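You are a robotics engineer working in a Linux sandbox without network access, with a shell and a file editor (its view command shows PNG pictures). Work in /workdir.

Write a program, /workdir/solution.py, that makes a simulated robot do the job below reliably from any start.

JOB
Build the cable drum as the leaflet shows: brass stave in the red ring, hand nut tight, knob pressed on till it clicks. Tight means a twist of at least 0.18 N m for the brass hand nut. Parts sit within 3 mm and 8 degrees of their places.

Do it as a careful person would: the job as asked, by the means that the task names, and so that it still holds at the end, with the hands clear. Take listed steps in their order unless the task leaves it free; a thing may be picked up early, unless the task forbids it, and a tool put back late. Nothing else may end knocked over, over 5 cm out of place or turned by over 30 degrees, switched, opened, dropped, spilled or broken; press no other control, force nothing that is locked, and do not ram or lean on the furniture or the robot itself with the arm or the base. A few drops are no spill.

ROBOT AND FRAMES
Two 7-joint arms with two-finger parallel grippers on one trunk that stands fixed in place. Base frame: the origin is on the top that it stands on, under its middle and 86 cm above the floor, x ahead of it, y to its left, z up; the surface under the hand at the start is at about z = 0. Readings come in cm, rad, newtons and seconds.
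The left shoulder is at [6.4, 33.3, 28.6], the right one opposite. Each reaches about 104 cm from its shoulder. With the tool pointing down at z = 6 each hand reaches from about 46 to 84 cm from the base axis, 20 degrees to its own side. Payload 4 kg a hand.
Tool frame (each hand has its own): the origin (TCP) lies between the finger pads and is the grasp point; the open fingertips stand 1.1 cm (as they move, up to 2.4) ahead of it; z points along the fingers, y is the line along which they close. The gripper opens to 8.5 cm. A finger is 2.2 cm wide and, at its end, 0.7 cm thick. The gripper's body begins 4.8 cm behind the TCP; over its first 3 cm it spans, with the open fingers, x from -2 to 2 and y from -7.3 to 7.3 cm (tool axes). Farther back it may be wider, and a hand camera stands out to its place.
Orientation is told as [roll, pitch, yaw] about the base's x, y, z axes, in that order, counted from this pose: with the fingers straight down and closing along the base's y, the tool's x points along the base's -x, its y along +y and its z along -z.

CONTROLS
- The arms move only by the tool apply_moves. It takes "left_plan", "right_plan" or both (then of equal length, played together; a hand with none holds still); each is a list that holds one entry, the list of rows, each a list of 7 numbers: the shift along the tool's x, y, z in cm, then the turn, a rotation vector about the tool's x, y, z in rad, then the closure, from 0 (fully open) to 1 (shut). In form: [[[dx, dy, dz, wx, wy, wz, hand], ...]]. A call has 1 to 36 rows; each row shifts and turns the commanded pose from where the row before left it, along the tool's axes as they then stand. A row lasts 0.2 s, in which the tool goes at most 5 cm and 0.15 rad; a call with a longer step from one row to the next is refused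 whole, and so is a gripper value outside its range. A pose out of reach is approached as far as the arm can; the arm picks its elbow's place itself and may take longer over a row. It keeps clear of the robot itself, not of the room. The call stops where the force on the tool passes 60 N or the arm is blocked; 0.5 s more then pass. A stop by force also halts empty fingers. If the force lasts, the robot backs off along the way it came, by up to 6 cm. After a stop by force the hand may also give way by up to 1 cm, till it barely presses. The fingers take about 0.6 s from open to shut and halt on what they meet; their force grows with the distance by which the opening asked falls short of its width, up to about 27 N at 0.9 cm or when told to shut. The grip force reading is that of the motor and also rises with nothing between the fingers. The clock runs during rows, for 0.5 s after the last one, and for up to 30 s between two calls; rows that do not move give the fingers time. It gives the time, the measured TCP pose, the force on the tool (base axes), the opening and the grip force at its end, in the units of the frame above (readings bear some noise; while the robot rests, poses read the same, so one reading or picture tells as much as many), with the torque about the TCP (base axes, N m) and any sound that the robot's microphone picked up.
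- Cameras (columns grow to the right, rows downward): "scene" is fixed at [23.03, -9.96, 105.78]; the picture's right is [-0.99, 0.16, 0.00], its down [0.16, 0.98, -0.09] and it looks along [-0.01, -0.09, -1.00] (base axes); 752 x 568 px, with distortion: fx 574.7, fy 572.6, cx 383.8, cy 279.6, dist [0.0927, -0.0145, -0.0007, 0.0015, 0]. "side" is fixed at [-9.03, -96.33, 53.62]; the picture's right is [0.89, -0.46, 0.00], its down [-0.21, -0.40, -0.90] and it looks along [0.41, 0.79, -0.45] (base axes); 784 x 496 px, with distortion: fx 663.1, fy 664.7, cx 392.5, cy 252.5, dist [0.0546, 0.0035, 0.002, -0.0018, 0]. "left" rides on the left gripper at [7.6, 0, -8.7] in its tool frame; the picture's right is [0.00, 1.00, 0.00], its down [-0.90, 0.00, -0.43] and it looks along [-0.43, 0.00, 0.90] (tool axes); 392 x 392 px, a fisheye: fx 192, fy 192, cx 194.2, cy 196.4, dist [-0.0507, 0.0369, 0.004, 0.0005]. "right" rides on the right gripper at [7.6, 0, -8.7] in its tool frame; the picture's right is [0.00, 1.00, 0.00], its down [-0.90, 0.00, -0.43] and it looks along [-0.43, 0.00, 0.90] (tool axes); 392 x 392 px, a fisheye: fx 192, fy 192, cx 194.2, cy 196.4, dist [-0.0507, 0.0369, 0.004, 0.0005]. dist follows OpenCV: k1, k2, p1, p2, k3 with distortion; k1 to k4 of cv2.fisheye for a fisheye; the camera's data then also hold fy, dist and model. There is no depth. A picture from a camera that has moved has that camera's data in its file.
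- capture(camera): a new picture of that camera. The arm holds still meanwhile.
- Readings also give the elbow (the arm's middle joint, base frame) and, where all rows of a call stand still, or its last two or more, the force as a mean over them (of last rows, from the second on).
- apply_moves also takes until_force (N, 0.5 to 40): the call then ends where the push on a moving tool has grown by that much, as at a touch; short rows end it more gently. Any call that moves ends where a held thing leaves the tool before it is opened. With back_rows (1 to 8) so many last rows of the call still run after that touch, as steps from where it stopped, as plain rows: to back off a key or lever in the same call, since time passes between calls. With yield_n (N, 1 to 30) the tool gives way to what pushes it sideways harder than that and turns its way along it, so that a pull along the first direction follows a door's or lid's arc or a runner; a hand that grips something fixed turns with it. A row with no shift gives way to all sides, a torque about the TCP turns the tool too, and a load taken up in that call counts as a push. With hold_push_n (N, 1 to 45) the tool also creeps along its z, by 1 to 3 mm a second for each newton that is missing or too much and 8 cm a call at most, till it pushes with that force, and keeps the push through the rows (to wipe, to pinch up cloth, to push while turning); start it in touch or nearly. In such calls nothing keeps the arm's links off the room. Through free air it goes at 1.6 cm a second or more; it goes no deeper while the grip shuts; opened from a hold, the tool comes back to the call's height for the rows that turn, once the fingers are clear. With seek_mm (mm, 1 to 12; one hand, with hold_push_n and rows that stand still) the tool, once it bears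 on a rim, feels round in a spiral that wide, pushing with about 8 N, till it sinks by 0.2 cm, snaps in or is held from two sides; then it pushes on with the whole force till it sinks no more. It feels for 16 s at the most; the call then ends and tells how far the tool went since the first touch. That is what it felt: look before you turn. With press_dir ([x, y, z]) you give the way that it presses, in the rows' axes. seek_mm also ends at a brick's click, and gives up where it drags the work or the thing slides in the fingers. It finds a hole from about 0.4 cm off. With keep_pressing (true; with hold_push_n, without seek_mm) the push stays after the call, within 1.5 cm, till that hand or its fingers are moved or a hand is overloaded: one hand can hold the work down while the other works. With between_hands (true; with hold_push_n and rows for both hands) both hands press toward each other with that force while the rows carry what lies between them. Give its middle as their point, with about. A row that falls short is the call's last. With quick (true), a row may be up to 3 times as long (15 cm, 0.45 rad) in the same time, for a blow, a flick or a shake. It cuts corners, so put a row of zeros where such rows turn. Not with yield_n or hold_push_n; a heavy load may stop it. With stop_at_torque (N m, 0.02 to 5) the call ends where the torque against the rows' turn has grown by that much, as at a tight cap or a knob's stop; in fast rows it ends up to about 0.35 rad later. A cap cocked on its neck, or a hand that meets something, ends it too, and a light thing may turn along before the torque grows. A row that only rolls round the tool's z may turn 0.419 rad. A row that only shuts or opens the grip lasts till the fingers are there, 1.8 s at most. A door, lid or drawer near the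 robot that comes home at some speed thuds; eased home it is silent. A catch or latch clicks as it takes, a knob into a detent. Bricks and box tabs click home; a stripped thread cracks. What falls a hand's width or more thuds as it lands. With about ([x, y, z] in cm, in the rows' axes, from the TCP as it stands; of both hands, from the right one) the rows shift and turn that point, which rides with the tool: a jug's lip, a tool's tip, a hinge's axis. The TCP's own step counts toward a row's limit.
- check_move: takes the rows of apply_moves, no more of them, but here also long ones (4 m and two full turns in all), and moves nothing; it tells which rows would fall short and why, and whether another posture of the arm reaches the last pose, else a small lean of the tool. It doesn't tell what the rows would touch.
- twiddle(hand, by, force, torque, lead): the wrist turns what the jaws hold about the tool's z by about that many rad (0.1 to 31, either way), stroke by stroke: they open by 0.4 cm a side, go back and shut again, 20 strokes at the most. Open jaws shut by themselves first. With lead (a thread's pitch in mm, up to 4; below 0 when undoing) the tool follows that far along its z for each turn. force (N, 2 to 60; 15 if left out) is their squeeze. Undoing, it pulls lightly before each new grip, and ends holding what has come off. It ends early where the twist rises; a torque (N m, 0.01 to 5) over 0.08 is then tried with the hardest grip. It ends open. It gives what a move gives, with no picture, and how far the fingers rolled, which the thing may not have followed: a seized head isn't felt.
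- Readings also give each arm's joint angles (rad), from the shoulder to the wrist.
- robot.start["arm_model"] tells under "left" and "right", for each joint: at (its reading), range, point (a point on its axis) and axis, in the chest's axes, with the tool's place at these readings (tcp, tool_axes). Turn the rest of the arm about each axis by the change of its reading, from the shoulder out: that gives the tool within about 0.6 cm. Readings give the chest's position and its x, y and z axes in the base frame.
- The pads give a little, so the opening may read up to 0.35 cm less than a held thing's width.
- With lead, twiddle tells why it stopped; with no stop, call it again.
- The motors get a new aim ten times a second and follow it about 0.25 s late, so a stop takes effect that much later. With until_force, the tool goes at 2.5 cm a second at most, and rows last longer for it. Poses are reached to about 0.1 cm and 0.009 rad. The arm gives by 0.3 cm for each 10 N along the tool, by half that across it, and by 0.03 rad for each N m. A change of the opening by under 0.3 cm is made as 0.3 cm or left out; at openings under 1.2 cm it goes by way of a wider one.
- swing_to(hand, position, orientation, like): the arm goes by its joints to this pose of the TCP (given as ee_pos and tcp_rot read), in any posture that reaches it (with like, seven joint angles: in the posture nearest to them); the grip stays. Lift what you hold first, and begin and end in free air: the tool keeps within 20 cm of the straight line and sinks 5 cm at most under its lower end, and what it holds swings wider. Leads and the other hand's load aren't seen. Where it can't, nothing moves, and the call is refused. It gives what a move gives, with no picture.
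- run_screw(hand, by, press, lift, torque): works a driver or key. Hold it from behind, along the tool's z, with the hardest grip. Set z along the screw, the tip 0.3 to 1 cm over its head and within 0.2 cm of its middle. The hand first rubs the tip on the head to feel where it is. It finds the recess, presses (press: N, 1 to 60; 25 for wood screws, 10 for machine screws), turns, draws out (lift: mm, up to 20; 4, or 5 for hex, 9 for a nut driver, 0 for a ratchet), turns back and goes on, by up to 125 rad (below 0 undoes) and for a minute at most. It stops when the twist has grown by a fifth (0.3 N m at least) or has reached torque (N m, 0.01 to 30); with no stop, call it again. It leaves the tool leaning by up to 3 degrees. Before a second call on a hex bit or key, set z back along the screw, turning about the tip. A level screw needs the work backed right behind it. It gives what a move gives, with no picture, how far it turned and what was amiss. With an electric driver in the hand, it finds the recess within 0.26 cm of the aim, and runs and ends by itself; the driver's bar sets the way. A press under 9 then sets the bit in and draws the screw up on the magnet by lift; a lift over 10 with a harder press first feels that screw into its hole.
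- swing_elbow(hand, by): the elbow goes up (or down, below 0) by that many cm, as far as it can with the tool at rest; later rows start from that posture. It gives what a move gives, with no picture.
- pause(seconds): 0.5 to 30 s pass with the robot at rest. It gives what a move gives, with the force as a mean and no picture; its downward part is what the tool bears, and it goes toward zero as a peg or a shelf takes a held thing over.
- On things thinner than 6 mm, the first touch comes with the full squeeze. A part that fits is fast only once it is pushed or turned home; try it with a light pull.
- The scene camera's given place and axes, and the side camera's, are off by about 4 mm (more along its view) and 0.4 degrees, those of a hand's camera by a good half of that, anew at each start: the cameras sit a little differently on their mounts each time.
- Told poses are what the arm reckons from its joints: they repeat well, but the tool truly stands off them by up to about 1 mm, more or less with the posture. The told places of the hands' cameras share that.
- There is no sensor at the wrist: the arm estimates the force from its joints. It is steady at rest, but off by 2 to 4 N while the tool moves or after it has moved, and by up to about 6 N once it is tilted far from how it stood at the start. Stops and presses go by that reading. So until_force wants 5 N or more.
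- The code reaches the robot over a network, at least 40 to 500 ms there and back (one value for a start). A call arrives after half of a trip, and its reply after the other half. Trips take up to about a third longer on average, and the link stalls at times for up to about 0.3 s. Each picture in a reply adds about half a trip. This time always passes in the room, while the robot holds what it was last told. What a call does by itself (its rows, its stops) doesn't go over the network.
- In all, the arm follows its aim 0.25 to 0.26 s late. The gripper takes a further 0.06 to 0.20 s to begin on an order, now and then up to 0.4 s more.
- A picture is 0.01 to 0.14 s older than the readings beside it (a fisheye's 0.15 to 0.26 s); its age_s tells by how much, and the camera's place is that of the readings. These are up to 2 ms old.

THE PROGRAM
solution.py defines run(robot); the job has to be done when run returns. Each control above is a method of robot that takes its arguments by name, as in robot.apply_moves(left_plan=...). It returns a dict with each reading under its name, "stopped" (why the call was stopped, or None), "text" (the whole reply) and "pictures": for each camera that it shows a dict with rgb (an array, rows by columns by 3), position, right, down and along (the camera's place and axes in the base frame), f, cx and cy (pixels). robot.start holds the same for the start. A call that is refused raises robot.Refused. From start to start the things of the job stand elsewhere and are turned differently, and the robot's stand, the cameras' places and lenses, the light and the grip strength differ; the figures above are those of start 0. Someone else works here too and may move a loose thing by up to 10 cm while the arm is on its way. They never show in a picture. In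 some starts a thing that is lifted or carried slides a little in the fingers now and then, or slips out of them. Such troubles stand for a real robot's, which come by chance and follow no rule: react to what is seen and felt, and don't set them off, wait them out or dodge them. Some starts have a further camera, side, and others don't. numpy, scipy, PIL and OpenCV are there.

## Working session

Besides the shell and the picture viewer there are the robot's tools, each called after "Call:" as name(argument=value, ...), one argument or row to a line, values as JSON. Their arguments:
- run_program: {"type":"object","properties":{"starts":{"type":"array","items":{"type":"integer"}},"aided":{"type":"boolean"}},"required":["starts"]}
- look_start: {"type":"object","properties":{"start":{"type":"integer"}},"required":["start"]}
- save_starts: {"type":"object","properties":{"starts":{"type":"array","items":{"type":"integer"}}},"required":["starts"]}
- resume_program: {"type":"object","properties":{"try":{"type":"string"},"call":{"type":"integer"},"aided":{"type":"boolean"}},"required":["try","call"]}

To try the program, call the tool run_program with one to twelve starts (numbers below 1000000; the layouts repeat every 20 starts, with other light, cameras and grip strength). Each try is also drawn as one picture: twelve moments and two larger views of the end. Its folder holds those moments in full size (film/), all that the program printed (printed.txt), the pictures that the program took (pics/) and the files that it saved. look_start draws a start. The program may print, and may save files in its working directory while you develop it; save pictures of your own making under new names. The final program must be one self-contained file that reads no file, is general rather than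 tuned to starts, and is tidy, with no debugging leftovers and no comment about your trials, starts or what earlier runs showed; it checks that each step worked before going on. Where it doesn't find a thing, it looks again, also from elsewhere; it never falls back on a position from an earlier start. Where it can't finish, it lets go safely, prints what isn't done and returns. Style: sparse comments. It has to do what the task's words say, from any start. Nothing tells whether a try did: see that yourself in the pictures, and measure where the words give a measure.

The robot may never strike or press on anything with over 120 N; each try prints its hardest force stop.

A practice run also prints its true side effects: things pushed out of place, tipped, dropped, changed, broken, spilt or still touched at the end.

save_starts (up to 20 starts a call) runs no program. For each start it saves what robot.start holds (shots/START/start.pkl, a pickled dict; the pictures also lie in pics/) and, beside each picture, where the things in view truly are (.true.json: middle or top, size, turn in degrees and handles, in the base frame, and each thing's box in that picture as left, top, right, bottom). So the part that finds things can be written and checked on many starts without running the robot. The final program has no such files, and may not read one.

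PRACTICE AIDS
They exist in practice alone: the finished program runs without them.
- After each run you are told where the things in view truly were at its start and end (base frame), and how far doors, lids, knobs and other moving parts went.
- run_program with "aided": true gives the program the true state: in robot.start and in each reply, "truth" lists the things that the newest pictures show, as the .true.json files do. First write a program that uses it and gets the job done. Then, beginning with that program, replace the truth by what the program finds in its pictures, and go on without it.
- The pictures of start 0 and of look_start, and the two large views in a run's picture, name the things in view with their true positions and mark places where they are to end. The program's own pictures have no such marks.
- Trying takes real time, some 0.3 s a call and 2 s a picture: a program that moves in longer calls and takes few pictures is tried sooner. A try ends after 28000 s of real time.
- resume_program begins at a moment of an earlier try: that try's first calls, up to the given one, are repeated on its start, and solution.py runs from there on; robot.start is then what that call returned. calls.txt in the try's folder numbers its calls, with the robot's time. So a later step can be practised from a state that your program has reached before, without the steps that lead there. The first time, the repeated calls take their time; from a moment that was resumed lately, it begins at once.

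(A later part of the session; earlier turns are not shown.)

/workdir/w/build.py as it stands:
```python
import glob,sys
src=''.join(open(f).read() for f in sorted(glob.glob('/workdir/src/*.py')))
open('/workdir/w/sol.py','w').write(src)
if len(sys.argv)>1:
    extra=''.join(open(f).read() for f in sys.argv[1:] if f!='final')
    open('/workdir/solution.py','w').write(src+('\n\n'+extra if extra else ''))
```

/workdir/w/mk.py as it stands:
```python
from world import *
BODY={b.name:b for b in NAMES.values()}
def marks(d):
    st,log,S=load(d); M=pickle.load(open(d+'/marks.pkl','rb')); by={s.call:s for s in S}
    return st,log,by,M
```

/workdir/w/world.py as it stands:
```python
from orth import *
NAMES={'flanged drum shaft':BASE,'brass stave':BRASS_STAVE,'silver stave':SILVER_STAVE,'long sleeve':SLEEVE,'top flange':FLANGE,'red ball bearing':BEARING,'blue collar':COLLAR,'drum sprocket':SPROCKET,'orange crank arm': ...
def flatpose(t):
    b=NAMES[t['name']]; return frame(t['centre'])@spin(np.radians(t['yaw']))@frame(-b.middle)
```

```bash
cd /workdir; python3 w/build.py final; cat w/show.sh; for s in 27 33 35; do echo "=== $s"; grep -E "TAKE|DROP|TROUBLE|FOUND|MAKE ROOM|seated|DRUM|MOVED| find " runs/013_start$s/dev.txt | cut -c1-150 | grep -v "^\[[0-9]\{1,2\}\]  find" | head -75; done
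```

```text
#!/bin/bash
# show.sh run start from to
grep -v "as much as was asked" /workdir/runs/$1_start$2/dev.txt | awk -F'[][]' -v a=$3 -v b=$4 '$2>=a && $2<=b' | sed -E 's/  +/ /g; s/\[ /[/g; s/ \]/]/g; s/(^|[^0-9])0\./\1./g' | cut -c1-${5:-150}
=== 27
[30] MAKE ROOM sleeve
[30] TAKE sleeve [ 23.63 -26.48   1.29] tilt 90 cost 4.0 lean 180 w 5.0/6.8 right t 59.1
[53] FOUND sleeve [14.1  -8.48  1.29] from [14.08 -8.59  1.29] | err [ 0.    0.12 -0.01] tilt 90.0/90
[53] TAKE sleeve [14.1  -8.48  1.29] tilt 90 cost 5.1 lean 75 w 2.6/4.4 right t 154.3
[86]  seated sleeve True dz -0.37 merit 0.55; higher dz -0.27 merit 0.54 | err [ 0.14  0.08 -0.37] tilt 0.0/0
[86] TAKE silver stave [30.91  9.57  4.5 ] tilt 0 cost 2.1 lean 0 w 1.4/3.2 right t 228.3
[97] DROP silver stave [30.9   9.65  7.18]
[100] TROUBLE the hand was stopped on its way up: injected slip (merit 0.31 gap 0.0)
[102] TROUBLE the arm was stopped on its way: stopped in row 3 (right hand): the held thing left the tool; the commanded pose is now the measured one 
[108]  find silver stave 0.17 [30.29 10.38  4.32] | err [-0.51  0.78 -0.18] tilt 22.3/0 2
[114]  find silver stave 0.26 [30.95  9.65  4.57] | err [0.15 0.05 0.07] tilt 0.0/0 4
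[114] FOUND silver stave [30.95  9.65  4.57] from [30.83  9.71  7.41] | err [0.15 0.05 0.07] tilt 0.0/0
[114] TAKE silver stave [30.95  9.65  4.57] tilt 0 cost 1.9 lean 0 w 1.4/3.2 right t 275.1
[137]  seated silver stave True dz 0.03 merit 0.49; higher dz 0.04 merit 0.48 | err [0.09 0.02 0.03] tilt 0.1/0
[137] TAKE silver stave [30.51 -2.03  4.5 ] tilt 0 cost 2.6 lean 0 w 1.4/3.2 right t 313.4
[148] DROP silver stave [30.53 -1.94 12.54]
[151] TROUBLE the hand was stopped on its way up: injected slip (merit 0.32 gap 0.0)
[158]  find silver stave 0.32 [31.65 -7.02  0.69] | err [ 0.05  0.08 -0.01] tilt 90.0/90 2
[164]  find silver stave 0.33 [31.66 -7.    0.7 ] | err [0.06 0.1  0.  ] tilt 90.0/90 4
[164] FOUND silver stave [31.66 -7.    0.7 ] from [30.52 -1.95 12.49] | err [0.06 0.1  0.  ] tilt 90.0/90
[164] TAKE silver stave [24.71  3.98  4.5 ] tilt 0 cost 2.6 lean 0 w 1.4/3.2 right t 361.4
[188]  seated silver stave True dz -0.09 merit 0.44; higher dz -0.07 merit 0.44 | err [ 0.07  0.03 -0.09] tilt 0.0/0
[188] TAKE silver stave [24.92  9.77  4.5 ] tilt 0 cost 2.4 lean 0 w 1.4/3.2 right t 425.9
[200] DROP silver stave [24.96  9.72 13.83]
[203] TROUBLE the hand was stopped on its way up: injected slip (merit 0.38 gap 0.0)
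[210]  find silver stave 0.35 [24.92  9.77  4.57] | err [0.02 0.07 0.07] tilt 0.0/0 2
[216]  find silver stave 0.34 [24.93  9.73  4.57] | err [0.03 0.03 0.07] tilt 0.0/0 4
[216] FOUND silver stave [24.93  9.73  4.57] from [24.94  9.72 13.78] | err [0.03 0.03 0.07] tilt 0.0/0
[216] TAKE silver stave [24.93  9.73  4.57] tilt 0 cost 2.1 lean 0 w 1.4/3.2 right t 502.8
[240]  seated silver stave True dz 0.09 merit 0.49; higher dz 0.10 merit 0.49 | err [0.1  0.07 0.09] tilt 0.0/0
[240] TAKE silver stave [24.51 -1.82  4.5 ] tilt 0 cost 1.4 lean 0 w 1.4/3.2 right t 544.1
[265]  seated silver stave True dz -0.04 merit 0.44; higher dz -0.01 merit 0.42 | err [ 0.   -0.   -0.04] tilt 0.1/0
[265] MAKE ROOM silver stave
[265] TAKE top flange [40.23  3.47  2.08] tilt 0 cost 1.8 lean 30 w 3.4/5.2 right t 610.9
[289]  find top flange 0.54 [12.93  3.59  1.07] | err [ 0.03  0.09 -0.03] tilt 0.0/0 dyaw 0.2 2
[289] FOUND top flange [12.93  3.59  1.07] from [12.96  3.54  1.05] | err [ 0.03  0.09 -0.03] tilt 0.0/0 dyaw 0.2
[289] MAKE ROOM silver stave
[289] TROUBLE neither hand can take the silver stave (merit 0.06 gap 4.32)
[289] TAKE brass stave [30.71  3.77  4.5 ] tilt 0 cost 2.5 lean -15 w 1.4/3.2 right t 682.6
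[302] DROP brass stave [ 30.46 -10.01  14.  ]
[305] TROUBLE the arm was stopped on its way: injected slip (merit 0.32 gap 0.0)
[312]  find brass stave 0.16 [30.99 -6.97  1.9 ] | err [ 0.09  0.03 -0.2 ] tilt 90.0/84 2
[318]  find brass stave 0.19 [30.97 -6.99  1.9 ] | err [ 0.07  0.01 -0.2 ] tilt 90.0/84 4
[331]  find brass stave 0.19 [30.95 -6.99  1.9 ] | err [ 0.05  0.01 -0.2 ] tilt 90.0/84 8
[337]  find brass stave 0.20 [30.95 -6.99  1.9 ] | err [ 0.05  0.01 -0.2 ] tilt 90.0/84 10
[356]  find brass stave 0.20 [30.95 -6.99  1.9 ] | err [ 0.05  0.01 -0.2 ] tilt 90.0/84 16
[362]  find brass stave 0.20 [30.96 -6.98  1.9 ] | err [ 0.06  0.02 -0.2 ] tilt 90.0/84 18
[381]  find brass stave 0.20 [30.95 -6.99  1.9 ] | err [ 0.05  0.01 -0.2 ] tilt 90.0/84 24
[387]  find brass stave 0.20 [30.95 -6.98  1.9 ] | err [ 0.05  0.02 -0.2 ] tilt 90.0/84 26
[406]  find brass stave 0.19 [30.95 -6.99  1.9 ] | err [ 0.05  0.01 -0.2 ] tilt 90.0/84 32
[413]  find brass stave 0.20 [30.95 -6.99  1.9 ] | err [ 0.05  0.01 -0.2 ] tilt 90.0/84 34
[413] TROUBLE the brass stave is not in sight (merit 0.00 gap 0.0)
[413] TAKE top flange [12.93  3.59  1.07] tilt 0 cost 2.9 lean 30 w 3.4/5.2 right t 1033.5
[424] DROP top flange [13.04  3.57 10.27]
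[427] TROUBLE the hand was stopped on its way up: injected slip (merit 0.58 gap 0.0)
[435]  find top flange 0.56 [12.78  3.25  1.07] | err [-0.02  0.05 -0.03] tilt 0.0/0 dyaw 0.4 2
[435] FOUND top flange [12.78  3.25  1.07] from [13.04  3.61 10.24] | err [-0.02  0.05 -0.03] tilt 0.0/0 dyaw 0.4
[435] TAKE top flange [12.78  3.25  1.07] tilt 0 cost 3.5 lean 30 w 3.4/5.2 right t 1069.6
[460]  seated top flange True dz -0.08 merit 0.65; higher dz -0.05 merit 0.65 | err [-0.07  0.05 -0.08] tilt 0.1/0 dyaw -0.7
[460] TAKE bearing [ 19.57 -46.42   1.5 ] tilt 0 cost 5.2 lean 30 w 3.5/5.3 right t 1111.7
[471] DROP bearing [ 19.5  -46.41  10.91]
[474] TROUBLE the hand was stopped on its way up: injected slip (merit 0.54 gap 0.0)
[482]  find bearing 0.44 [ 19.62 -46.4    1.5 ] | err [ 0.02 -0.1  -0.  ] tilt 0.0/0 2
[482] FOUND bearing [ 19.62 -46.4    1.5 ] from [ 19.52 -46.42  10.95] | err [ 0.02 -0.1  -0.  ] tilt 0.0/0
[482] TAKE bearing [ 19.62 -46.4    1.5 ] tilt 0 cost 5.0 lean -30 w 3.5/5.3 right t 1153.3
[510]  seated bearing True dz -0.09 merit 0.45; higher dz 0.40 merit 0.28 | err [ 0.07 -0.   -0.09] tilt 0.1/0
[510] TAKE collar [ 34.79 -48.1    1.17] tilt 26 cost 3.4 lean 15 w 2.6/4.4 right t 1199.4
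[538]  seated collar True dz 0.29 merit 0.56; higher dz 0.40 merit 0.56 | err [ 0.04 -0.05  0.29] tilt 0.0/0
[538] TAKE sprocket [ 22.7  -37.88   1.65] tilt 0 cost 5.1 lean 30 w 2.6/4.4 right t 1246.2
[549] DROP sprocket [ 22.65 -37.86   4.28]
[552] TROUBLE the hand was stopped on its way up: injected slip (merit 0.44 gap 0.0)
[559]  find sprocket 0.40 [ 22.77 -37.96   1.65] | err [ 0.07 -0.06 -0.05] tilt 0.0/0 dyaw -29.8 2
[559] FOUND sprocket [ 22.77 -37.96   1.65] from [ 22.66 -37.86   4.26] | err [ 0.07 -0.06 -0.05] tilt 0.0/0 dyaw -29.8
[559] TAKE sprocket [ 22.77 -37.96   1.65] tilt 0 cost 4.8 lean -30 w 2.6/4.4 right t 1282.6
[566] TROUBLE the sprocket does not lie as was thought (merit 0.32 gap 4.44)
=== 33
[30] TAKE sleeve [26.93 23.95  1.29] tilt 90 cost 6.0 lean 60 w 2.6/4.4 left t 60.5
[56]  seated sleeve True dz -0.65 merit 0.50; higher dz 0.35 merit 0.45 | err [-0.01 -0.04 -0.65] tilt 0.1/0
[56] TAKE silver stave [54.27 43.65  4.5 ] tilt 0 cost 2.4 lean 0 w 1.4/3.2 left t 142.2
[67] DROP silver stave [54.21 43.67  9.86]
[70] TROUBLE the hand was stopped on its way up: injected slip (merit 0.41 gap 0.0)
[83] FOUND silver stave [54.22 43.6   4.57] from [54.21 43.66  9.81] | err [ 0.02 -0.1   0.07] tilt 0.0/0
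[83] TAKE silver stave [54.22 43.6   4.57] tilt 0 cost 2.6 lean -15 w 1.4/3.2 left t 195.6
[107]  seated silver stave True dz -0.07 merit 0.62; higher dz 0.14 merit 0.56 | err [-0.04  0.01 -0.07] tilt 0.1/0
[107] TAKE silver stave [46.   35.52  4.5 ] tilt 0 cost 2.3 lean 0 w 1.4/3.2 left t 240.2
[131]  seated silver stave True dz -0.08 merit 0.40; higher dz -0.02 merit 0.39 | err [-0.05  0.   -0.08] tilt 0.1/0
[131] TAKE silver stave [45.93 43.86  4.5 ] tilt 0 cost 1.7 lean 0 w 1.4/3.2 left t 281.2
[143] DROP silver stave [46.05 43.77  9.81]
[146] TROUBLE the hand was stopped on its way up: injected slip (merit 0.28 gap 0.0)
[153]  find silver stave 0.23 [46.05 43.83  4.57] | err [0.05 0.03 0.07] tilt 0.0/0 2
[159]  find silver stave 0.36 [45.92 43.8   4.57] | err [-0.08 -0.    0.07] tilt 0.0/0 4
[159] FOUND silver stave [45.92 43.8   4.57] from [46.03 43.77  9.77] | err [-0.08 -0.    0.07] tilt 0.0/0
[159] TAKE silver stave [45.92 43.8   4.57] tilt 0 cost 1.7 lean 0 w 1.4/3.2 left t 332.8
[183]  seated silver stave True dz -0.25 merit 0.41; higher dz 1.10 merit 0.29 | err [-0.   -0.06 -0.25] tilt 0.0/0
[183] TAKE silver stave [50.07 47.93  4.5 ] tilt 0 cost 1.5 lean 0 w 1.4/3.2 left t 376.4
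[208]  seated silver stave True dz -0.15 merit 0.46; higher dz -0.12 merit 0.46 | err [-0.19  0.05 -0.15] tilt 0.0/0
[208] TAKE silver stave [41.79 39.8   4.5 ] tilt 0 cost 1.6 lean 0 w 1.4/3.2 left t 416.8
[220] DROP silver stave [41.74 39.82  9.86]
[223] TROUBLE the hand was stopped on its way up: injected slip (merit 0.38 gap 0.0)
[230]  find silver stave 0.31 [39.74 33.37  0.69] | err [-0.06 -0.03 -0.01] tilt 90.0/90 2
[236]  find silver stave 0.33 [39.75 33.4   0.7 ] | err [-0.05 -0.    0.  ] tilt 90.0/90 4
[236] FOUND silver stave [39.75 33.4   0.7 ] from [41.73 39.82  9.89] | err [-0.05 -0.    0.  ] tilt 90.0/90
[236] MAKE ROOM silver stave
[236] TROUBLE neither hand can take the silver stave (merit 0.16 gap 0.0)
[236] TAKE brass stave [50.14 39.58  4.5 ] tilt 0 cost 2.3 lean -15 w 1.4/3.2 left t 468.2
[260]  seated brass stave True dz -0.10 merit 0.43; higher dz -0.00 merit 0.43 | err [ 0.01 -0.01 -0.1 ] tilt 0.1/0
[260] TAKE top flange [58.89 24.75  1.96] tilt 10 cost 4.3 lean 45 w 3.4/5.2 left t 537.2
[284]  seated top flange True dz 0.43 merit 0.59; higher dz 0.49 merit 0.59 | err [0.02 0.15 0.44] tilt 0.0/0 dyaw -2.5
[284] TAKE bearing [12.66 11.87  1.5 ] tilt 0 cost 4.4 lean 15 w 3.5/5.3 left t 587.0
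[307]  seated bearing True dz 0.10 merit 0.63; higher dz 0.12 merit 0.63 | err [-0.05 -0.03  0.1 ] tilt 0.1/0
[307] TAKE collar [12.28  3.19  0.68] tilt 0 cost 3.7 lean 15 w 2.6/4.4 left t 631.1
[318] DROP collar [12.29  3.17  9.89]
[321] TROUBLE the hand was stopped on its way up: injected slip (merit 0.63 gap 0.0)
[328]  find collar 0.73 [12.58  3.73  0.68] | err [-0.02  0.13 -0.02] tilt 0.0/0 2
[328] FOUND collar [12.58  3.73  0.68] from [12.29  3.18  9.86] | err [-0.02  0.13 -0.02] tilt 0.0/0
[328] TAKE collar [12.58  3.73  0.68] tilt 0 cost 4.1 lean -15 w 2.6/4.4 left t 670.7
[366]  seated collar True dz 0.08 merit 0.52; higher dz 0.16 merit 0.53 | err [-0.01 -0.04  0.08] tilt 0.0/0
[366] TAKE sprocket [25.13 12.34  1.65] tilt 0 cost 3.6 lean 15 w 2.6/4.4 left t 731.5
[378] DROP sprocket [25.13 12.37  7.  ]
[381] TROUBLE the hand was stopped on its way up: injected slip (merit 0.39 gap 0.0)
[388]  find sprocket 0.49 [25.13 12.39  1.65] | err [-0.07  0.09 -0.05] tilt 0.0/0 dyaw -0.5 2
[388] FOUND sprocket [25.13 12.39  1.65] from [25.12 12.37  6.97] | err [-0.07  0.09 -0.05] tilt 0.0/0 dyaw -0.5
[388] TAKE sprocket [25.13 12.39  1.65] tilt 0 cost 3.6 lean 0 w 2.6/4.4 left t 779.9
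[418]  seated sprocket True dz 0.02 merit 0.57; higher dz 0.03 merit 0.58 | err [ 0.   -0.02 -0.03] tilt 0.1/0 dyaw -0.1
[418] TAKE crank arm [33.04  1.82  3.25] tilt 0 cost 3.3 lean 0 w 2.4/4.2 left t 827.1
[429] DROP crank arm [33.06  1.91 12.1 ]
[432] TROUBLE the hand was stopped on its way up: injected slip (merit 0.42 gap 0.0)
[439]  find crank arm 0.46 [34.42  2.59  2.65] | err [ 0.12  0.29 -0.55] tilt 0.0/10 dyaw 0.5 2
[439] FOUND crank arm [34.42  2.59  2.65] from [33.06  1.91 12.08] | err [ 0.12  0.29 -0.55] tilt 0.0/10 dyaw 0.5
[439] TAKE crank arm [34.42  2.59  2.65] tilt 0 cost 4.3 lean 0 w 2.7/4.5 left t 864.6
[444] TROUBLE the crank arm does not lie as was thought (merit 0.42 gap 4.51)
[444] TAKE crank arm [34.12  2.19  2.65] tilt 0 cost 3.4 lean 0 w 2.4/4.2 left t 878.4
[467]  seated crank arm True dz -0.48 merit 0.60; higher dz 0.43 merit 0.41 | err [ 0.01 -0.16 -0.58] tilt 6.9/13 dyaw -1.1
[467] TAKE washer [19.15  6.36  2.  ] tilt 0 cost 3.3 lean 15 w 2.6/4.4 left t 913.2
[479] DROP washer [20.42  7.74 11.27]
[482] TROUBLE the arm was stopped on its way: injected slip (merit 0.35 gap 0.0)
[489]  find washer 0.48 [20.44  7.35  1.38] | err [-0.06  0.05 -0.32] tilt 0.0/25 2
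[489] FOUND washer [20.44  7.35  1.38] from [20.41  7.73 11.24] | err [-0.06  0.05 -0.32] tilt 0.0/25
[489] TAKE washer [20.44  7.35  1.38] tilt 0 cost 3.5 lean 0 w 2.6/4.4 left t 962.4
[512]  seated washer True dz 0.47 merit 0.62; higher dz 0.49 merit 0.63 | err [ 0.05  0.02 -0.02] tilt 0.0/14
[512] TAKE hand nut [28.19 -4.39  1.8 ] tilt 0 cost 1.1 lean 0 w 3.2/5.0 left t 996.5
[524] DROP hand nut [36.18 26.7  18.55]
[527] TROUBLE the arm was stopped on its way: injected slip (merit 0.46 gap 0.0)
[530]  seated hand nut True dz 0.76 merit 0.42; higher dz 1.49 merit 0.40 | err [0.06 0.02 0.06] tilt 0.0/0
[530] TAKE knob [33.22 19.74  1.58] tilt 104 cost 4.8 lean -45 w 3.0/4.8 left t 1024.9
[542] DROP knob [33.84 19.27  5.54]
[545] TROUBLE the hand was stopped on its way up: injected slip (merit 0.20 gap 0.0)
[553]  find knob 0.42 [37.59 12.89  1.57] | err [-0.01  0.09  0.17] tilt 104.0/87 2
[553] FOUND knob [37.59 12.89  1.57] from [33.84 19.26  5.52] | err [-0.01  0.09  0.17] tilt 104.0/87
[553] TAKE knob [37.59 12.89  1.57] tilt 104 cost 4.7 lean -90 w 3.0/4.8 left t 1071.3
[584]  seated knob False dz 0.13 merit 0.04; higher dz 1.11 merit 0.04 | err [ 8.75 20.55 12.52] tilt 0.0/85
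=== 35
[30] TAKE sleeve [24.12 21.46  3.5 ] tilt 0 cost 2.4 lean 30 w 2.6/4.4 left t 60.5
[55]  seated sleeve True dz -0.45 merit 0.58; higher dz -0.03 merit 0.56 | err [ 0.01  0.02 -0.45] tilt 0.1/0
[55] TAKE silver stave [56.41 44.55  4.5 ] tilt 0 cost 2.4 lean -15 w 1.4/3.2 left t 124.4
[79]  seated silver stave True dz 0.12 merit 0.53; higher dz 0.13 merit 0.53 | err [-0.   -0.01  0.12] tilt 0.2/0
[79] TAKE silver stave [48.61 35.96  4.5 ] tilt 0 cost 2.3 lean 0 w 1.4/3.2 left t 162.7
[91] DROP silver stave [44.25 32.02 14.22]
[94] TROUBLE the arm was stopped on its way: injected slip (merit 0.39 gap 0.0)
[101]  find silver stave 0.23 [47.6  30.12  1.69] | err [-0.2  -0.08  0.39] tilt 90.0/75 2
[107]  find silver stave 0.21 [47.65 30.15  1.69] | err [-0.15 -0.05  0.39] tilt 90.0/75 4
[119]  find silver stave 0.23 [47.63 30.15  1.69] | err [-0.17 -0.05  0.39] tilt 90.0/75 8
[125]  find silver stave 0.23 [47.63 30.15  1.69] | err [-0.17 -0.05  0.39] tilt 90.0/75 10
[125] FOUND silver stave [47.63 30.15  1.69] from [44.27 32.02 14.19] | err [-0.17 -0.05  0.39] tilt 90.0/75
[125] TAKE silver stave [47.63 30.15  1.69] tilt 90 cost 7.8 lean 60 w 1.4/2.2 left t 278.4
[133] TROUBLE the silver stave does not lie as was thought (merit 0.25 gap 2.18)
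[134] TAKE silver stave [48.07 44.29  4.5 ] tilt 0 cost 2.5 lean 0 w 1.4/3.2 left t 323.4
[158]  seated silver stave True dz -0.01 merit 0.48; higher dz 0.02 merit 0.48 | err [ 0.   -0.08 -0.01] tilt 0.0/0
[158] TAKE silver stave [51.97 48.58  4.5 ] tilt 0 cost 1.9 lean 0 w 1.4/3.2 left t 391.0
[169] DROP silver stave [52.12 48.58 11.17]
[172] TROUBLE the hand was stopped on its way up: injected slip (merit 0.40 gap 0.0)
[179]  find silver stave 0.37 [52.   48.6   4.57] | err [0.   0.   0.07] tilt 0.0/0 2
[179] FOUND silver stave [52.   48.6   4.57] from [52.11 48.58 11.09] | err [0.   0.   0.07] tilt 0.0/0
[179] TAKE silver stave [52.   48.6   4.57] tilt 0 cost 2.1 lean 0 w 1.4/3.2 left t 453.9
[202]  seated silver stave True dz -0.09 merit 0.45; higher dz -0.07 merit 0.45 | err [-0.04 -0.03 -0.09] tilt 0.0/0
[202] TAKE silver stave [44.17 40.    4.5 ] tilt 0 cost 2.2 lean 15 w 1.4/3.2 left t 490.8
[213] DROP silver stave [44.19 40.03  8.51]
[216] TROUBLE the hand was stopped on its way up: injected slip (merit 0.28 gap 0.0)
[223]  find silver stave 0.24 [43.34 39.62  4.4 ] | err [-0.86 -0.38 -0.1 ] tilt 20.5/0 2
[229]  find silver stave 0.33 [44.18 39.94  4.57] | err [-0.02 -0.06  0.07] tilt 0.0/0 4
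[229] FOUND silver stave [44.18 39.94  4.57] from [44.18 40.    8.46] | err [-0.02 -0.06  0.07] tilt 0.0/0
[229] TAKE silver stave [44.18 39.94  4.57] tilt 0 cost 2.6 lean -15 w 1.4/3.2 left t 566.0
[253]  seated silver stave True dz 0.03 merit 0.53; higher dz 0.09 merit 0.51 | err [-0.08  0.    0.03] tilt 0.0/0
[253] MAKE ROOM silver stave
[253] TAKE silver stave [48.16 30.65  1.69] tilt 90 cost 3.7 lean 180 w 6.8/8.6 left t 607.8
[261] TROUBLE the silver stave does not lie as was thought (merit 0.24 gap 8.5)
[262] TAKE silver stave [47.4  30.38  1.69] tilt 90 cost 7.6 lean -60 w 1.4/2.2 left t 651.2
[267] TROUBLE the silver stave does not lie as was thought (merit 0.15 gap 2.18)
[267] TAKE silver stave [47.99 29.57  1.69] tilt 90 cost 9.9 lean -60 w 1.4/2.2 left t 688.2
[272] TROUBLE the silver stave is not where it was (merit 0.11 gap 2.18)
[279]  find silver stave 0.20 [47.73 30.21  1.5 ] | err [-0.07  0.01  0.2 ] tilt 69.9/75 2
[285]  find silver stave 0.20 [47.73 30.21  1.6 ] | err [-0.07  0.01  0.3 ] tilt 66.9/75 4
[297]  find silver stave 0.18 [26.21 22.84  1.51] | err [-8.29 -2.06 -2.19] tilt 64.7/0 8
[303]  find silver stave 0.16 [47.95 29.92  1.7 ] | err [ 0.15 -0.28  0.4 ] tilt 90.0/75 10
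[322]  find silver stave 0.16 [29.31 27.31  1.89] | err [-5.19  2.41 -1.81] tilt 90.0/0 16
[329]  find silver stave 0.15 [47.9  29.88  1.7 ] | err [ 0.1  -0.32  0.4 ] tilt 90.0/75 18
[344]  find silver stave 0.16 [40.56 31.41  2.72] | err [ 3.36  3.21 -0.98] tilt 37.4/0 23
[350]  find silver stave 0.15 [40.23 30.02  2.38] | err [ 3.03  1.82 -1.32] tilt 42.9/0 25
[368]  find silver stave 0.18 [47.61 30.11  1.69] | err [-0.19 -0.09  0.39] tilt 90.0/75 31
[374]  find silver stave 0.19 [47.68 30.16  1.45] | err [-0.12 -0.04  0.15] tilt 66.2/75 33
[374] TROUBLE the silver stave is not in sight (merit 0.19 gap 2.18)
[374] TAKE brass stave [52.51 40.25  4.5 ] tilt 0 cost 2.6 lean 15 w 1.4/3.2 left t 1053.2
[398]  seated brass stave True dz 0.02 merit 0.54; higher dz 0.32 merit 0.51 | err [-0.05  0.06  0.02] tilt 0.0/0
[398] TAKE top flange [53.89 27.01  2.07] tilt 0 cost 3.0 lean 30 w 3.4/5.2 left t 1096.3
[410] DROP top flange [53.93 26.97  8.83]
[413] TROUBLE the hand was stopped on its way up: injected slip (merit 0.56 gap 0.0)
[421]  find top flange 0.35 [53.91 26.98  0.47] | err [ 0.01 -0.02 -1.63] tilt 179.3/0 dyaw -8.7 2
[427]  find top flange 0.38 [53.92 26.98  0.49] | err [ 0.02 -0.02 -1.61] tilt 179.3/0 dyaw 0.4 4
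[427] FOUND top flange [53.92 26.98  0.49] from [53.93 26.99  8.84] | err [ 0.02 -0.02 -1.61] tilt 179.3/0 dyaw 0.4
[427] MAKE ROOM top flange
[427] TROUBLE neither hand can take the top flange (merit 0.43 gap 0.0)
[427] TAKE bearing [21.69 -1.3   1.28] tilt 29 cost 3.2 lean 30 w 3.5/5.3 left t 1144.3
[452]  seated bearing True dz -0.06 merit 0.39; higher dz 0.02 merit 0.38 | err [0.01 0.05 2.14] tilt 0.0/0
[452] TAKE collar [ 9.78 10.2   1.28] tilt 90 cost 10.3 lean 90 w 2.6/4.4 left t 1196.4
[483]  seated collar True dz -0.79 merit 0.48; higher dz -0.59 merit 0.47 | err [-0.02  0.05  1.41] tilt 0.0/0
[483] TAKE sprocket [25.31 13.27  1.65] tilt 0 cost 3.6 lean 15 w 2.6/4.4 left t 1270.0
[507]  seated sprocket True dz 0.08 merit 0.67; higher dz 0.09 merit 0.67 | err [-0.04  0.02  0.03] tilt 0.0/0 dyaw -0.4
[507] TAKE crank arm [32.83  2.48  3.25] tilt 0 cost 2.4 lean 0 w 2.4/4.2 left t 1308.3
[519] DROP crank arm [35.23 27.   19.2 ]
[522] TROUBLE the arm was stopped on its way: injected slip (merit 0.45 gap 0.0)
[525]  seated crank arm True dz -0.74 merit 0.51; higher dz 0.47 merit 0.50 | err [-0.04 -0.14 -1.31] tilt 13.7/26 dyaw 0.1
[525] TAKE washer [19.09  7.5   2.  ] tilt 0 cost 3.4 lean 15 w 2.6/4.4 left t 1335.3
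[537] DROP washer [19.19  7.44  6.23]
[540] TROUBLE the hand was stopped on its way up: injected slip (merit 0.30 gap 0.0)
[547]  find washer 0.59 [19.14  7.47  1.99] | err [ 0.04 -0.03 -0.01] tilt 0.0/0 2
[547] FOUND washer [19.14  7.47  1.99] from [19.2   7.43  6.22] | err [ 0.04 -0.03 -0.01] tilt 0.0/0
[547] TAKE washer [19.14  7.47  1.99] tilt 0 cost 3.0 lean 15 w 2.6/4.4 left t 1382.0
```

```bash
cd /workdir; f() { echo "=== $1"; awk -F'[][]' -v a=$2 -v b=$3 '$2>=a && $2<=b' runs/013_start$1/dev.txt | grep -E "TAKE|DROP|TROUBLE|FOUND|MAKE ROOM|seated|DRUM|MOVED" | grep -v "injected slip" | sed -E 's/  +/ /g; s/\[ /[/g; s/ \]/]/g; s/(^|[^0-9])0\./\1./g; s/ t [0-9.]+$//' | cut -c1-125; }; f 36 30 700; f 26 30 330; f 24 30 260
```

```text
=== 36
[30] TAKE sleeve [28.8 17.12 3.5] tilt 0 cost 2.1 lean 30 w 2.6/4.4 left
[42] DROP sleeve [29.93 18.12 13.94]
[52] FOUND sleeve [29.93 13.89 2.29] from [29.92 18.1 13.92] | err [.03 .09 -.01] tilt 90.0/89
[52] TAKE sleeve [29.93 13.89 2.29] tilt 90 cost 5.8 lean 75 w 2.6/4.4 left
[88] seated sleeve True dz -.27 merit .63; higher dz -.15 merit .62 | err [.07 .02 -.27] tilt .3/0
[88] TAKE silver stave [55.04 45.93 4.5] tilt 0 cost 2.5 lean 0 w 1.4/3.2 left
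[100] DROP silver stave [55.06 45.92 11.23]
[116] FOUND silver stave [54.68 45.19 4.74] from [55.09 45.9 11.15] | err [-.32 -.71 .24] tilt 21.0/0
[116] TAKE silver stave [54.68 45.19 4.74] tilt 21 cost 2.1 lean 0 w 1.4/3.2 left
[123] TROUBLE the silver stave is not where it was (merit .11 gap 3.2)
[136] FOUND silver stave [55.07 46.01 4.57] from [54.68 45.19 4.74] | err [.07 .11 .07] tilt .0/0
[136] TAKE silver stave [55.07 46.01 4.57] tilt 0 cost 1.6 lean 0 w 1.4/3.2 left
[255] TROUBLE the silver stave does not go on (merit .42 gap 1.4)
[258] TROUBLE the arm was stopped on its way: stopped in row 6 (left hand): the held thing left the tool; the commanded pose 
[271] FOUND silver stave [40.94 35.33 .69] from [40.24 35.56 15.43] | err [.04 .03 -.31] tilt 90.0/83
[271] TAKE silver stave [46.4 38.19 4.5] tilt 0 cost .9 lean 0 w 1.4/3.2 left
[390] TROUBLE the silver stave does not go on (merit .30 gap 1.4)
[410] FOUND silver stave [35.25 50.53 .7] from [35.32 51.13 2.15] | err [.05 .03 -.] tilt 90.0/90
[410] TAKE silver stave [46.71 46.53 4.5] tilt 0 cost 1.1 lean 0 w 1.4/3.2 left
[529] TROUBLE the silver stave does not go on (merit .40 gap 1.35)
[549] FOUND silver stave [30.57 37.72 .7] from [30.49 38.24 2.16] | err [-.03 .02 -.] tilt 90.0/90
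[549] TAKE silver stave [30.57 37.72 .7] tilt 90 cost 7.9 lean 60 w 1.4/3.2 left
[561] TROUBLE swing_to was refused: it found no way there; nothing moved (merit .44 gap 1.4)
[562] TROUBLE swing_to was refused: it found no way there; nothing moved (merit .44 gap 1.4)
[563] TROUBLE swing_to was refused: it found no way there; nothing moved (merit .44 gap 1.4)
[672] TROUBLE the silver stave does not go on (merit .44 gap 1.4)
[674] TROUBLE there is no place to lay the silver stave down (merit .44 gap 1.4)
[675] TROUBLE there is no place to lay the silver stave down (merit .44 gap 1.4)
=== 26
[32] TAKE sleeve [19.58 20.78 3.5] tilt 0 cost 2.6 lean 30 w 2.6/4.4 left
[44] DROP sleeve [31.18 25.82 18.63]
[54] FOUND sleeve [31.22 25.74 3.5] from [31.16 25.8 18.63] | err [.02 .04 -.2] tilt .0/0
[54] TAKE sleeve [31.22 25.74 3.5] tilt 0 cost 3.9 lean 45 w 2.6/4.4 left
[80] seated sleeve True dz .02 merit .75; higher dz .27 merit .75 | err [-.09 .06 .02] tilt .1/0
[80] TAKE silver stave [57.11 43.74 4.5] tilt 0 cost 2.9 lean -30 w 1.4/3.2 left
[92] DROP silver stave [57.04 43.72 9.83]
[127] FOUND silver stave [57.18 43.8 4.37] from [57.05 43.72 9.78] | err [.08 . -.13] tilt .0/0
[127] TAKE silver stave [57.18 43.8 4.37] tilt 0 cost 2.5 lean 0 w 1.4/3.2 left
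[150] seated silver stave True dz -.07 merit .44; higher dz -.05 merit .44 | err [. . -.07] tilt .1/0
[150] TAKE silver stave [44.47 40.45 4.5] tilt 0 cost 3.5 lean 0 w 1.4/3.2 left
[174] seated silver stave True dz .21 merit .43; higher dz .24 merit .43 | err [.07 -. .21] tilt .1/0
[174] TAKE silver stave [48.48 35.98 4.5] tilt 0 cost 2.3 lean 0 w 1.4/3.2 left
[199] seated silver stave True dz -.21 merit .38; higher dz -.19 merit .38 | err [.1 -.08 -.21] tilt .1/0
[199] TAKE silver stave [48.78 44.32 4.5] tilt 0 cost 1.5 lean 0 w 1.4/3.2 left
[224] seated silver stave True dz -.19 merit .48; higher dz -.17 merit .48 | err [.03 .03 -.19] tilt .0/0
[224] TAKE silver stave [53.1 48.2 4.5] tilt 0 cost 1.9 lean 0 w 1.4/3.2 left
[247] seated silver stave True dz -.12 merit .41; higher dz .54 merit .36 | err [-.08 -.06 -.12] tilt .0/0
[247] TAKE brass stave [52.79 39.86 4.5] tilt 0 cost 2.4 lean -15 w 1.4/3.2 left
[259] DROP brass stave [50. 38.12 13.87]
[269] FOUND brass stave [50.06 38.04 5.37] from [49.98 38.09 13.83] | err [.06 .04 -.03] tilt .0/0
[269] TAKE brass stave [50.06 38.04 5.37] tilt 0 cost 1.8 lean 0 w 1.4/3.2 left
[298] seated brass stave True dz -.25 merit .41; higher dz -.24 merit .41 | err [.09 .06 -.25] tilt .1/0
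[298] TAKE top flange [56.43 24.07 2.07] tilt 0 cost 3.7 lean 30 w 3.4/5.2 left
[311] DROP top flange [42.98 23.99 17.54]
[321] FOUND top flange [43. 24.75 1.61] from [42.99 23.98 17.51] | err [-. .25 -.29] tilt 167.5/8 dyaw -8.9
[321] MAKE ROOM top flange
[321] TROUBLE neither hand can take the top flange (merit .41 gap .0)
[321] TAKE bearing [7.18 6.54 .5] tilt 0 cost 5.2 lean 30 w 3.5/5.3 left
=== 24
[31] TAKE sleeve [21.55 19.63 3.5] tilt 0 cost 2.2 lean 30 w 2.6/4.4 left
[42] TROUBLE the hand was stopped on its way up: stopped in row 6 (left hand): the held thing left the tool; the commanded po
[50] FOUND sleeve [21.52 19.73 3.5] from [21.47 19.65 10.23] | err [-.08 .03 -.] tilt .0/0
[50] TAKE sleeve [21.52 19.73 3.5] tilt 0 cost 2.6 lean 30 w 2.6/4.4 left
[78] seated sleeve True dz -.21 merit .65; higher dz .07 merit .65 | err [-.1 -.02 -.21] tilt .0/0
[78] TAKE silver stave [46.33 37.71 4.5] tilt 0 cost 3.1 lean -15 w 1.4/3.2 left
[89] DROP silver stave [46.38 37.72 7.19]
[94] TROUBLE the arm was stopped on its way: stopped (left hand): the held thing left the tool; the commanded pose is now the
[106] FOUND silver stave [46.4 37.7 4.57] from [46.43 37.68 7.43] | err [. . .07] tilt .0/0
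[106] TAKE silver stave [46.4 37.7 4.57] tilt 0 cost 2.7 lean 0 w 1.4/3.2 left
[130] seated silver stave True dz .02 merit .44; higher dz .05 merit .43 | err [. .05 .02] tilt .1/0
[130] TAKE silver stave [53.16 47.09 4.5] tilt 0 cost 1.9 lean 0 w 1.4/3.2 left
[142] DROP silver stave [53.18 47.18 8.53]
[253] TROUBLE the silver stave is not in sight (merit .09 gap .0)
[253] TAKE silver stave [44.89 45.93 4.5] tilt 0 cost 1.8 lean 0 w 1.4/3.2 left
```

```bash
cd /workdir; w/show.sh 013 36 53 175 130 | head -70
```

```text
[56] part d [.02 -.03 -.] merit .49 sup .64 | err [.05 .07 -.01] tilt 90.0/89
[59] part d [-.03 .04 -.] merit .49 sup .70 | err [.02 .11 -.01] tilt 90.0/89
[63] held gap 2.52
[67] load d [-.01 .04 -.05] [-. .1 -.] sup .71 | err [-.01 .11 -.12] tilt .1/0
[67] drum d [-.09 .08] -5.9 sup .53 | err [-.02 .05 -.05] tilt .0/0 dyaw -5.7
[70] load d [-. -. -.] [-. .1 -.] sup .76 | err [-.03 .16 -.12] tilt .2/0
[70] drum d [.05 -.03] -4.7 sup .50 | err [.02 .02 -.05] tilt .0/0 dyaw -10.4
[73] load d [. -.01 .01] [-. .2 -.] sup .72 | err [.01 .11 -.11] tilt .4/0
[73] drum d [-.01 .] 4.8 sup .69 | err [.02 .03 -.05] tilt .0/0 dyaw -5.6
[76] down to [-.07 .03 -.11] F [-1.7 -.1 3.] 
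[80] drum d [.04 -.05] -3.9 sup .61 | err [.06 .08 -.05] tilt .0/0 dyaw -9.5
[88] drum d [.02 -.05] -1.1 sup .51 | err [.08 .03 -.05] tilt .0/0 dyaw -10.6
[88] seated sleeve True dz -.27 merit .63; higher dz -.15 merit .62 | err [.07 .02 -.27] tilt .3/0
[88] TAKE silver stave [55.04 45.93 4.5] tilt 0 cost 2.5 lean 0 w 1.4/3.2 left t 190.4
[93] part d [-.01 -.01 -.] merit .40 sup .67 | err [.03 .03 -.] tilt .0/0
[96] part d [.05 -.07 -.] merit .39 sup .65 | err [.07 -.04 -.] tilt .0/0
[100] DROP silver stave [55.06 45.92 11.23]
[103] TROUBLE the hand was stopped on its way up: injected slip (merit .39 gap .0)
[110] find silver stave .22 [54.71 45.14 4.98] | err [-.29 -.76 .48] tilt 22.4/0 2
[116] find silver stave .23 [54.68 45.19 4.74] | err [-.32 -.71 .24] tilt 21.0/0 4
[116] FOUND silver stave [54.68 45.19 4.74] from [55.09 45.9 11.15] | err [-.32 -.71 .24] tilt 21.0/0
[116] TAKE silver stave [54.68 45.19 4.74] tilt 21 cost 2.1 lean 0 w 1.4/3.2 left t 237.5
[120] part d [.07 -.01 .] merit .17 sup .34 | err [-.25 -.72 .25] tilt 21.5/0
[123] TROUBLE the silver stave is not where it was (merit .11 gap 3.2)
[130] find silver stave .21 [54.14 45.91 4.78] | err [-.86 .01 .28] tilt 21.2/0 2
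[136] find silver stave .35 [55.07 46.01 4.57] | err [.07 .11 .07] tilt .0/0 4
[136] FOUND silver stave [55.07 46.01 4.57] from [54.68 45.19 4.74] | err [.07 .11 .07] tilt .0/0
[136] TAKE silver stave [55.07 46.01 4.57] tilt 0 cost 1.6 lean 0 w 1.4/3.2 left t 276.8
[140] part d [-.05 . -.] merit .40 sup .66 | err [.02 .11 .07] tilt .0/0
[143] part d [.02 -.04 -.] merit .42 sup .65 | err [.04 .07 .07] tilt .0/0
[147] held gap 1.4
[150] load d [-.04 . -.] [-. -.3 -.1] sup .51 | err [.04 .03 .08] tilt .3/0
[150] drum d [-.01 .02] -.2 sup .52 | err [.07 .04 -.05] tilt .0/0 dyaw -10.8
[153] load d [.01 -.02 .] [-. -. -.] sup .47 | err [.03 .04 .1] tilt .3/0
[153] drum d [-.03 .04] -.4 sup .45 | err [.04 .08 -.05] tilt .0/0 dyaw -11.2
[155] down to [-.03 -.02 .95] F [1. 1.4 .9] 
[158] load d [-. .02 -.] [-. -. -.] sup .47 | err [.02 -.04 .07] tilt .3/1
[158] drum d [-. -.01] .0 sup .43 | err [.04 .07 -.05] tilt .0/0 dyaw -11.2
[160] down to [.05 .04 .94] F [-.8 .6 .1] 
[163] load d [.01 . .] [-. -. -.] sup .43 | err [.01 .01 .04] tilt .4/1
[163] drum d [.03 .] .2 sup .43 | err [.07 .07 -.05] tilt .0/0 dyaw -11.0
[165] down to [-.2 . .94] F [-.8 .5 .4] 
[168] load d [-.03 -.02 -.] [-. -. .] sup .37 | err [.12 -.04 .01] tilt .1/1
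[168] drum d [. -.01] .1 sup .43 | err [.07 .06 -.05] tilt .0/0 dyaw -10.8
[170] down to [.07 .04 .92] F [-1.2 1.9 .9] 
[173] load d [. -. .] [-. -. -.] sup .44 | err [.13 -.05 .03] tilt .5/0
[173] drum d [-.01 -.] .1 sup .45 | err [.05 .06 -.05] tilt .0/0 dyaw -10.8
[175] down to [.01 .1 .95] F [.8 1.3 .2] 
```

```bash
cd /workdir; w/show.sh 013 24 130 253 130 | head -40; cat w/crop.py; cat w/b10.py
```

```text
[130] drum d [.02 .03] -.0 sup .70 | err [.04 .05 -.05] tilt .0/0 dyaw -.1
[130] seated silver stave True dz .02 merit .44; higher dz .05 merit .43 | err [. .05 .02] tilt .1/0
[130] TAKE silver stave [53.16 47.09 4.5] tilt 0 cost 1.9 lean 0 w 1.4/3.2 left t 258.1
[135] part d [-.04 .09 -.] merit .31 sup .50 | err [-.09 .08 -.] tilt .0/0
[138] part d [.06 -.01 .] merit .31 sup .51 | err [-.03 .08 -.] tilt .0/0
[142] DROP silver stave [53.18 47.18 8.53]
[145] TROUBLE the hand was stopped on its way up: injected slip (merit .31 gap .0)
[152] find silver stave .18 [38.73 42. 2.53] | err [-2.77 .8 -1.97] tilt 35.8/0 2
[158] find silver stave .12 [73.77 42.65 .7] | err [20.57 -4.35 -3.8] tilt 90.0/0 4
[170] find silver stave .22 [32.01 24.82 5.64] | err [.41 -1.48 1.94] tilt 22.5/0 8
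[176] find silver stave .12 [73.81 42.64 .69] | err [20.61 -4.36 -3.81] tilt 90.0/0 10
[195] find silver stave .16 [42.91 29.08 1.92] | err [11.31 2.78 -1.78] tilt 56.8/0 16
[201] find silver stave .12 [38.38 43.74 1.96] | err [-3.12 2.54 -2.54] tilt 40.5/0 18
[223] find silver stave .16 [41.7 24.95 3.13] | err [10.1 -1.35 -.57] tilt 24.7/0 25
[229] find silver stave .14 [41.67 24.93 2.74] | err [10.07 -1.37 -.96] tilt 23.3/0 27
[247] find silver stave .16 [30.1 22.13 2.73] | err [-1.5 -4.17 -.97] tilt 35.9/0 33
[253] find silver stave .13 [73.86 42.64 .7] | err [20.66 -4.36 -3.8] tilt 90.0/0 35
[253] TROUBLE the silver stave is not in sight (merit .09 gap .0)
[253] TAKE silver stave [44.89 45.93 4.5] tilt 0 cost 1.8 lean 0 w 1.4/3.2 left t 568.7
from mk import *
# crop.py "[(run,start,name,[calls] or (a,b))]" : crops around the true place of a thing in the shots that show it best
ims=[]
for r,s,name,calls in eval(sys.argv[1]):
    d=f'runs/{r:03d}_start{s}'; st,log,by,M=marks(d); row=[]
    mount=M[-1][2] if M else None
    C=[]
    for i,sh in by.items():
        if i<0 or not (calls[0]<=i+1<=calls[1]): continue
        if mount is not None: sh.mount.pose=mount
        T=[t for t in log[i][2].get('truth',[]) if t['name']==name]
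        if len(calls)>2: T=[t for t in T if np.linalg.norm(np.subtract(t['centre'][:2],calls[2]))<2]
        if T and sh.shows(np.array([T[0]['centre']]))[0]: C.append((np.linalg.norm(sh.eye-T[0]['centre']),i,T[0]))
    for dist,i,t in sorted(C,key=lambda c:c[0])[:5]:
        sh=by[i]; cc=sh.project(np.array(t['centre'])); size=260; half=5*192/dist; k=size/2/half
        A=np.array([[k,0,size/2-k*cc[0]],[0,k,size/2-k*cc[1]]]); im=np.ascontiguousarray(cv2.warpAffine(sh.rgb,A,(size,size),flags=cv2.INTER_CUBIC))
        cv2.putText(im,f'{s}:{i+1} d{dist:.0f} t{t["tilt"]}',(3,14),0,.5,(255,255,0),1); row.append(im)
    while len(row)<5: row.append(np.zeros((260,260,3),np.uint8))
    ims.append(np.hstack(row))
cv2.imwrite('pics/v.png',np.vstack(ims)[...,::-1])
from mk import *
d,a,b=sys.argv[1],int(sys.argv[2]),int(sys.argv[3]); st,log=pickle.load(open(d+'/rec.pkl','rb')); h=sys.argv[4]
for i in range(a-1,b):
    n,k,o=log[i]
    if n=='capture' or isinstance(o,str): print(i+1,n); continue
    T={t['name']:t for t in o.get('truth') or []}
    print(i+1,n,o['time'],o[h+'_ee_pos'],'F',o[h+'_wrist_force'],'gap',o[h+'_finger_gap'],o.get('heard') or '',[(T[x]['centre'],T[x]['yaw'],T[x]['tilt']) for x in T if any(w in x for w in sys.argv[5:])])
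```

```bash
cd /workdir; cat w/mk.py; cat w/replay.py; ls w; python3 - <<'E'
import sys; sys.path.insert(0,'w')
from mk import *
st,log,by,M=marks('runs/013_start36')
ims=[by[i].rgb for i in by if i+1 in (67,70,73,80,150)]
print([i+1 for i in by if 60<i<155])
cv2.imwrite('pics/v.png',np.hstack([cv2.resize(i,None,fx=1,fy=1) for i in ims])[...,::-1])
E
```

```text
from world import *
BODY={b.name:b for b in NAMES.values()}
def marks(d):
    st,log,S=load(d); M=pickle.load(open(d+'/marks.pkl','rb')); by={s.call:s for s in S}
    return st,log,by,M
"""python3 w/replay.py RUNDIR [ncalls] : replays the recorded replies into the current sources (+dev); 'mock' continues kinematically"""
import sys,pickle,glob,numpy as np
src=''.join(open(f).read() for f in sorted(glob.glob('/workdir/src/*.py')))+'\n\n'+open('/workdir/w/dev.py').read()
open('/tmp/replay_sol.py','w').write(src); sys.path.insert(0,'/tmp')
import replay_sol as S
class End(BaseException): pass
class Replay:
    class Refused(Exception): pass
    def __init__(s,d,n=10**9):
        s.start,s.log=pickle.load(open(d+'/rec.pkl','rb')); s.i=0; s.n=min(n,len(s.log))
    def __getattr__(s,name):
        def f(**kw):
            if s.i>=s.n or s.log[s.i][0]!=name: raise End(f'at {s.i}: asked {name}')
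            o=s.log[s.i][2]; s.i+=1
            if isinstance(o,str): raise s.Refused(o)
            return o
        return f
def replay(d,n=10**9):
    S._D.quiet=True
    try: S.run(Replay(d,n))
    except End as e: print('end',e)
    return S._D.job
if __name__=='__main__':
    replay(sys.argv[1],*map(int,sys.argv[2:])); print('\n'.join(S._D.lines[-25:]))
a1.py
a2.py
a3.py
a4.py
a5.py
a6.py
b1.py
b10.py
b11.py
b2.py
b3.py
b4.py
b5.py
b6.py
b7.py
b8.py
b9.py
build.py
c1.py
c2.py
cal.pkl
col.py
crop.py
d1.py
dbg.py
dev.py
drop.py
e2.py
e3.py
e4.py
ed.py
found.pkl
g1.py
k1.py
k2.py
k3.py
leaf0.png
list.py
list2.py
load.py
m.png
m1.png
mk.py
mock.py
mont.py
o1.py
orth.py
r1.py
r2.py
r3.py
rec.py
replay.py
resume.py
room.py
scene0.png
scene1.png
scene2.png
scene3.png
scene4.png
shape.py
show.sh
side0.png
side1.png
side2.png
side3.png
side4.png
slides.py
sol.py
stats.py
t1.py
t10.py
t11.py
t12.py
t13.py
t2.py
t3.py
t4.py
t5.py
t6.py
t7.py
t8.py
t9.py
v0.py
v1.py
vl.py
world.py
x1.py
xlib.py
[67, 70, 73, 80, 84, 88, 93, 96, 107, 110, 113, 116, 120, 123, 127, 130, 133, 136, 140, 143, 150, 153]
```

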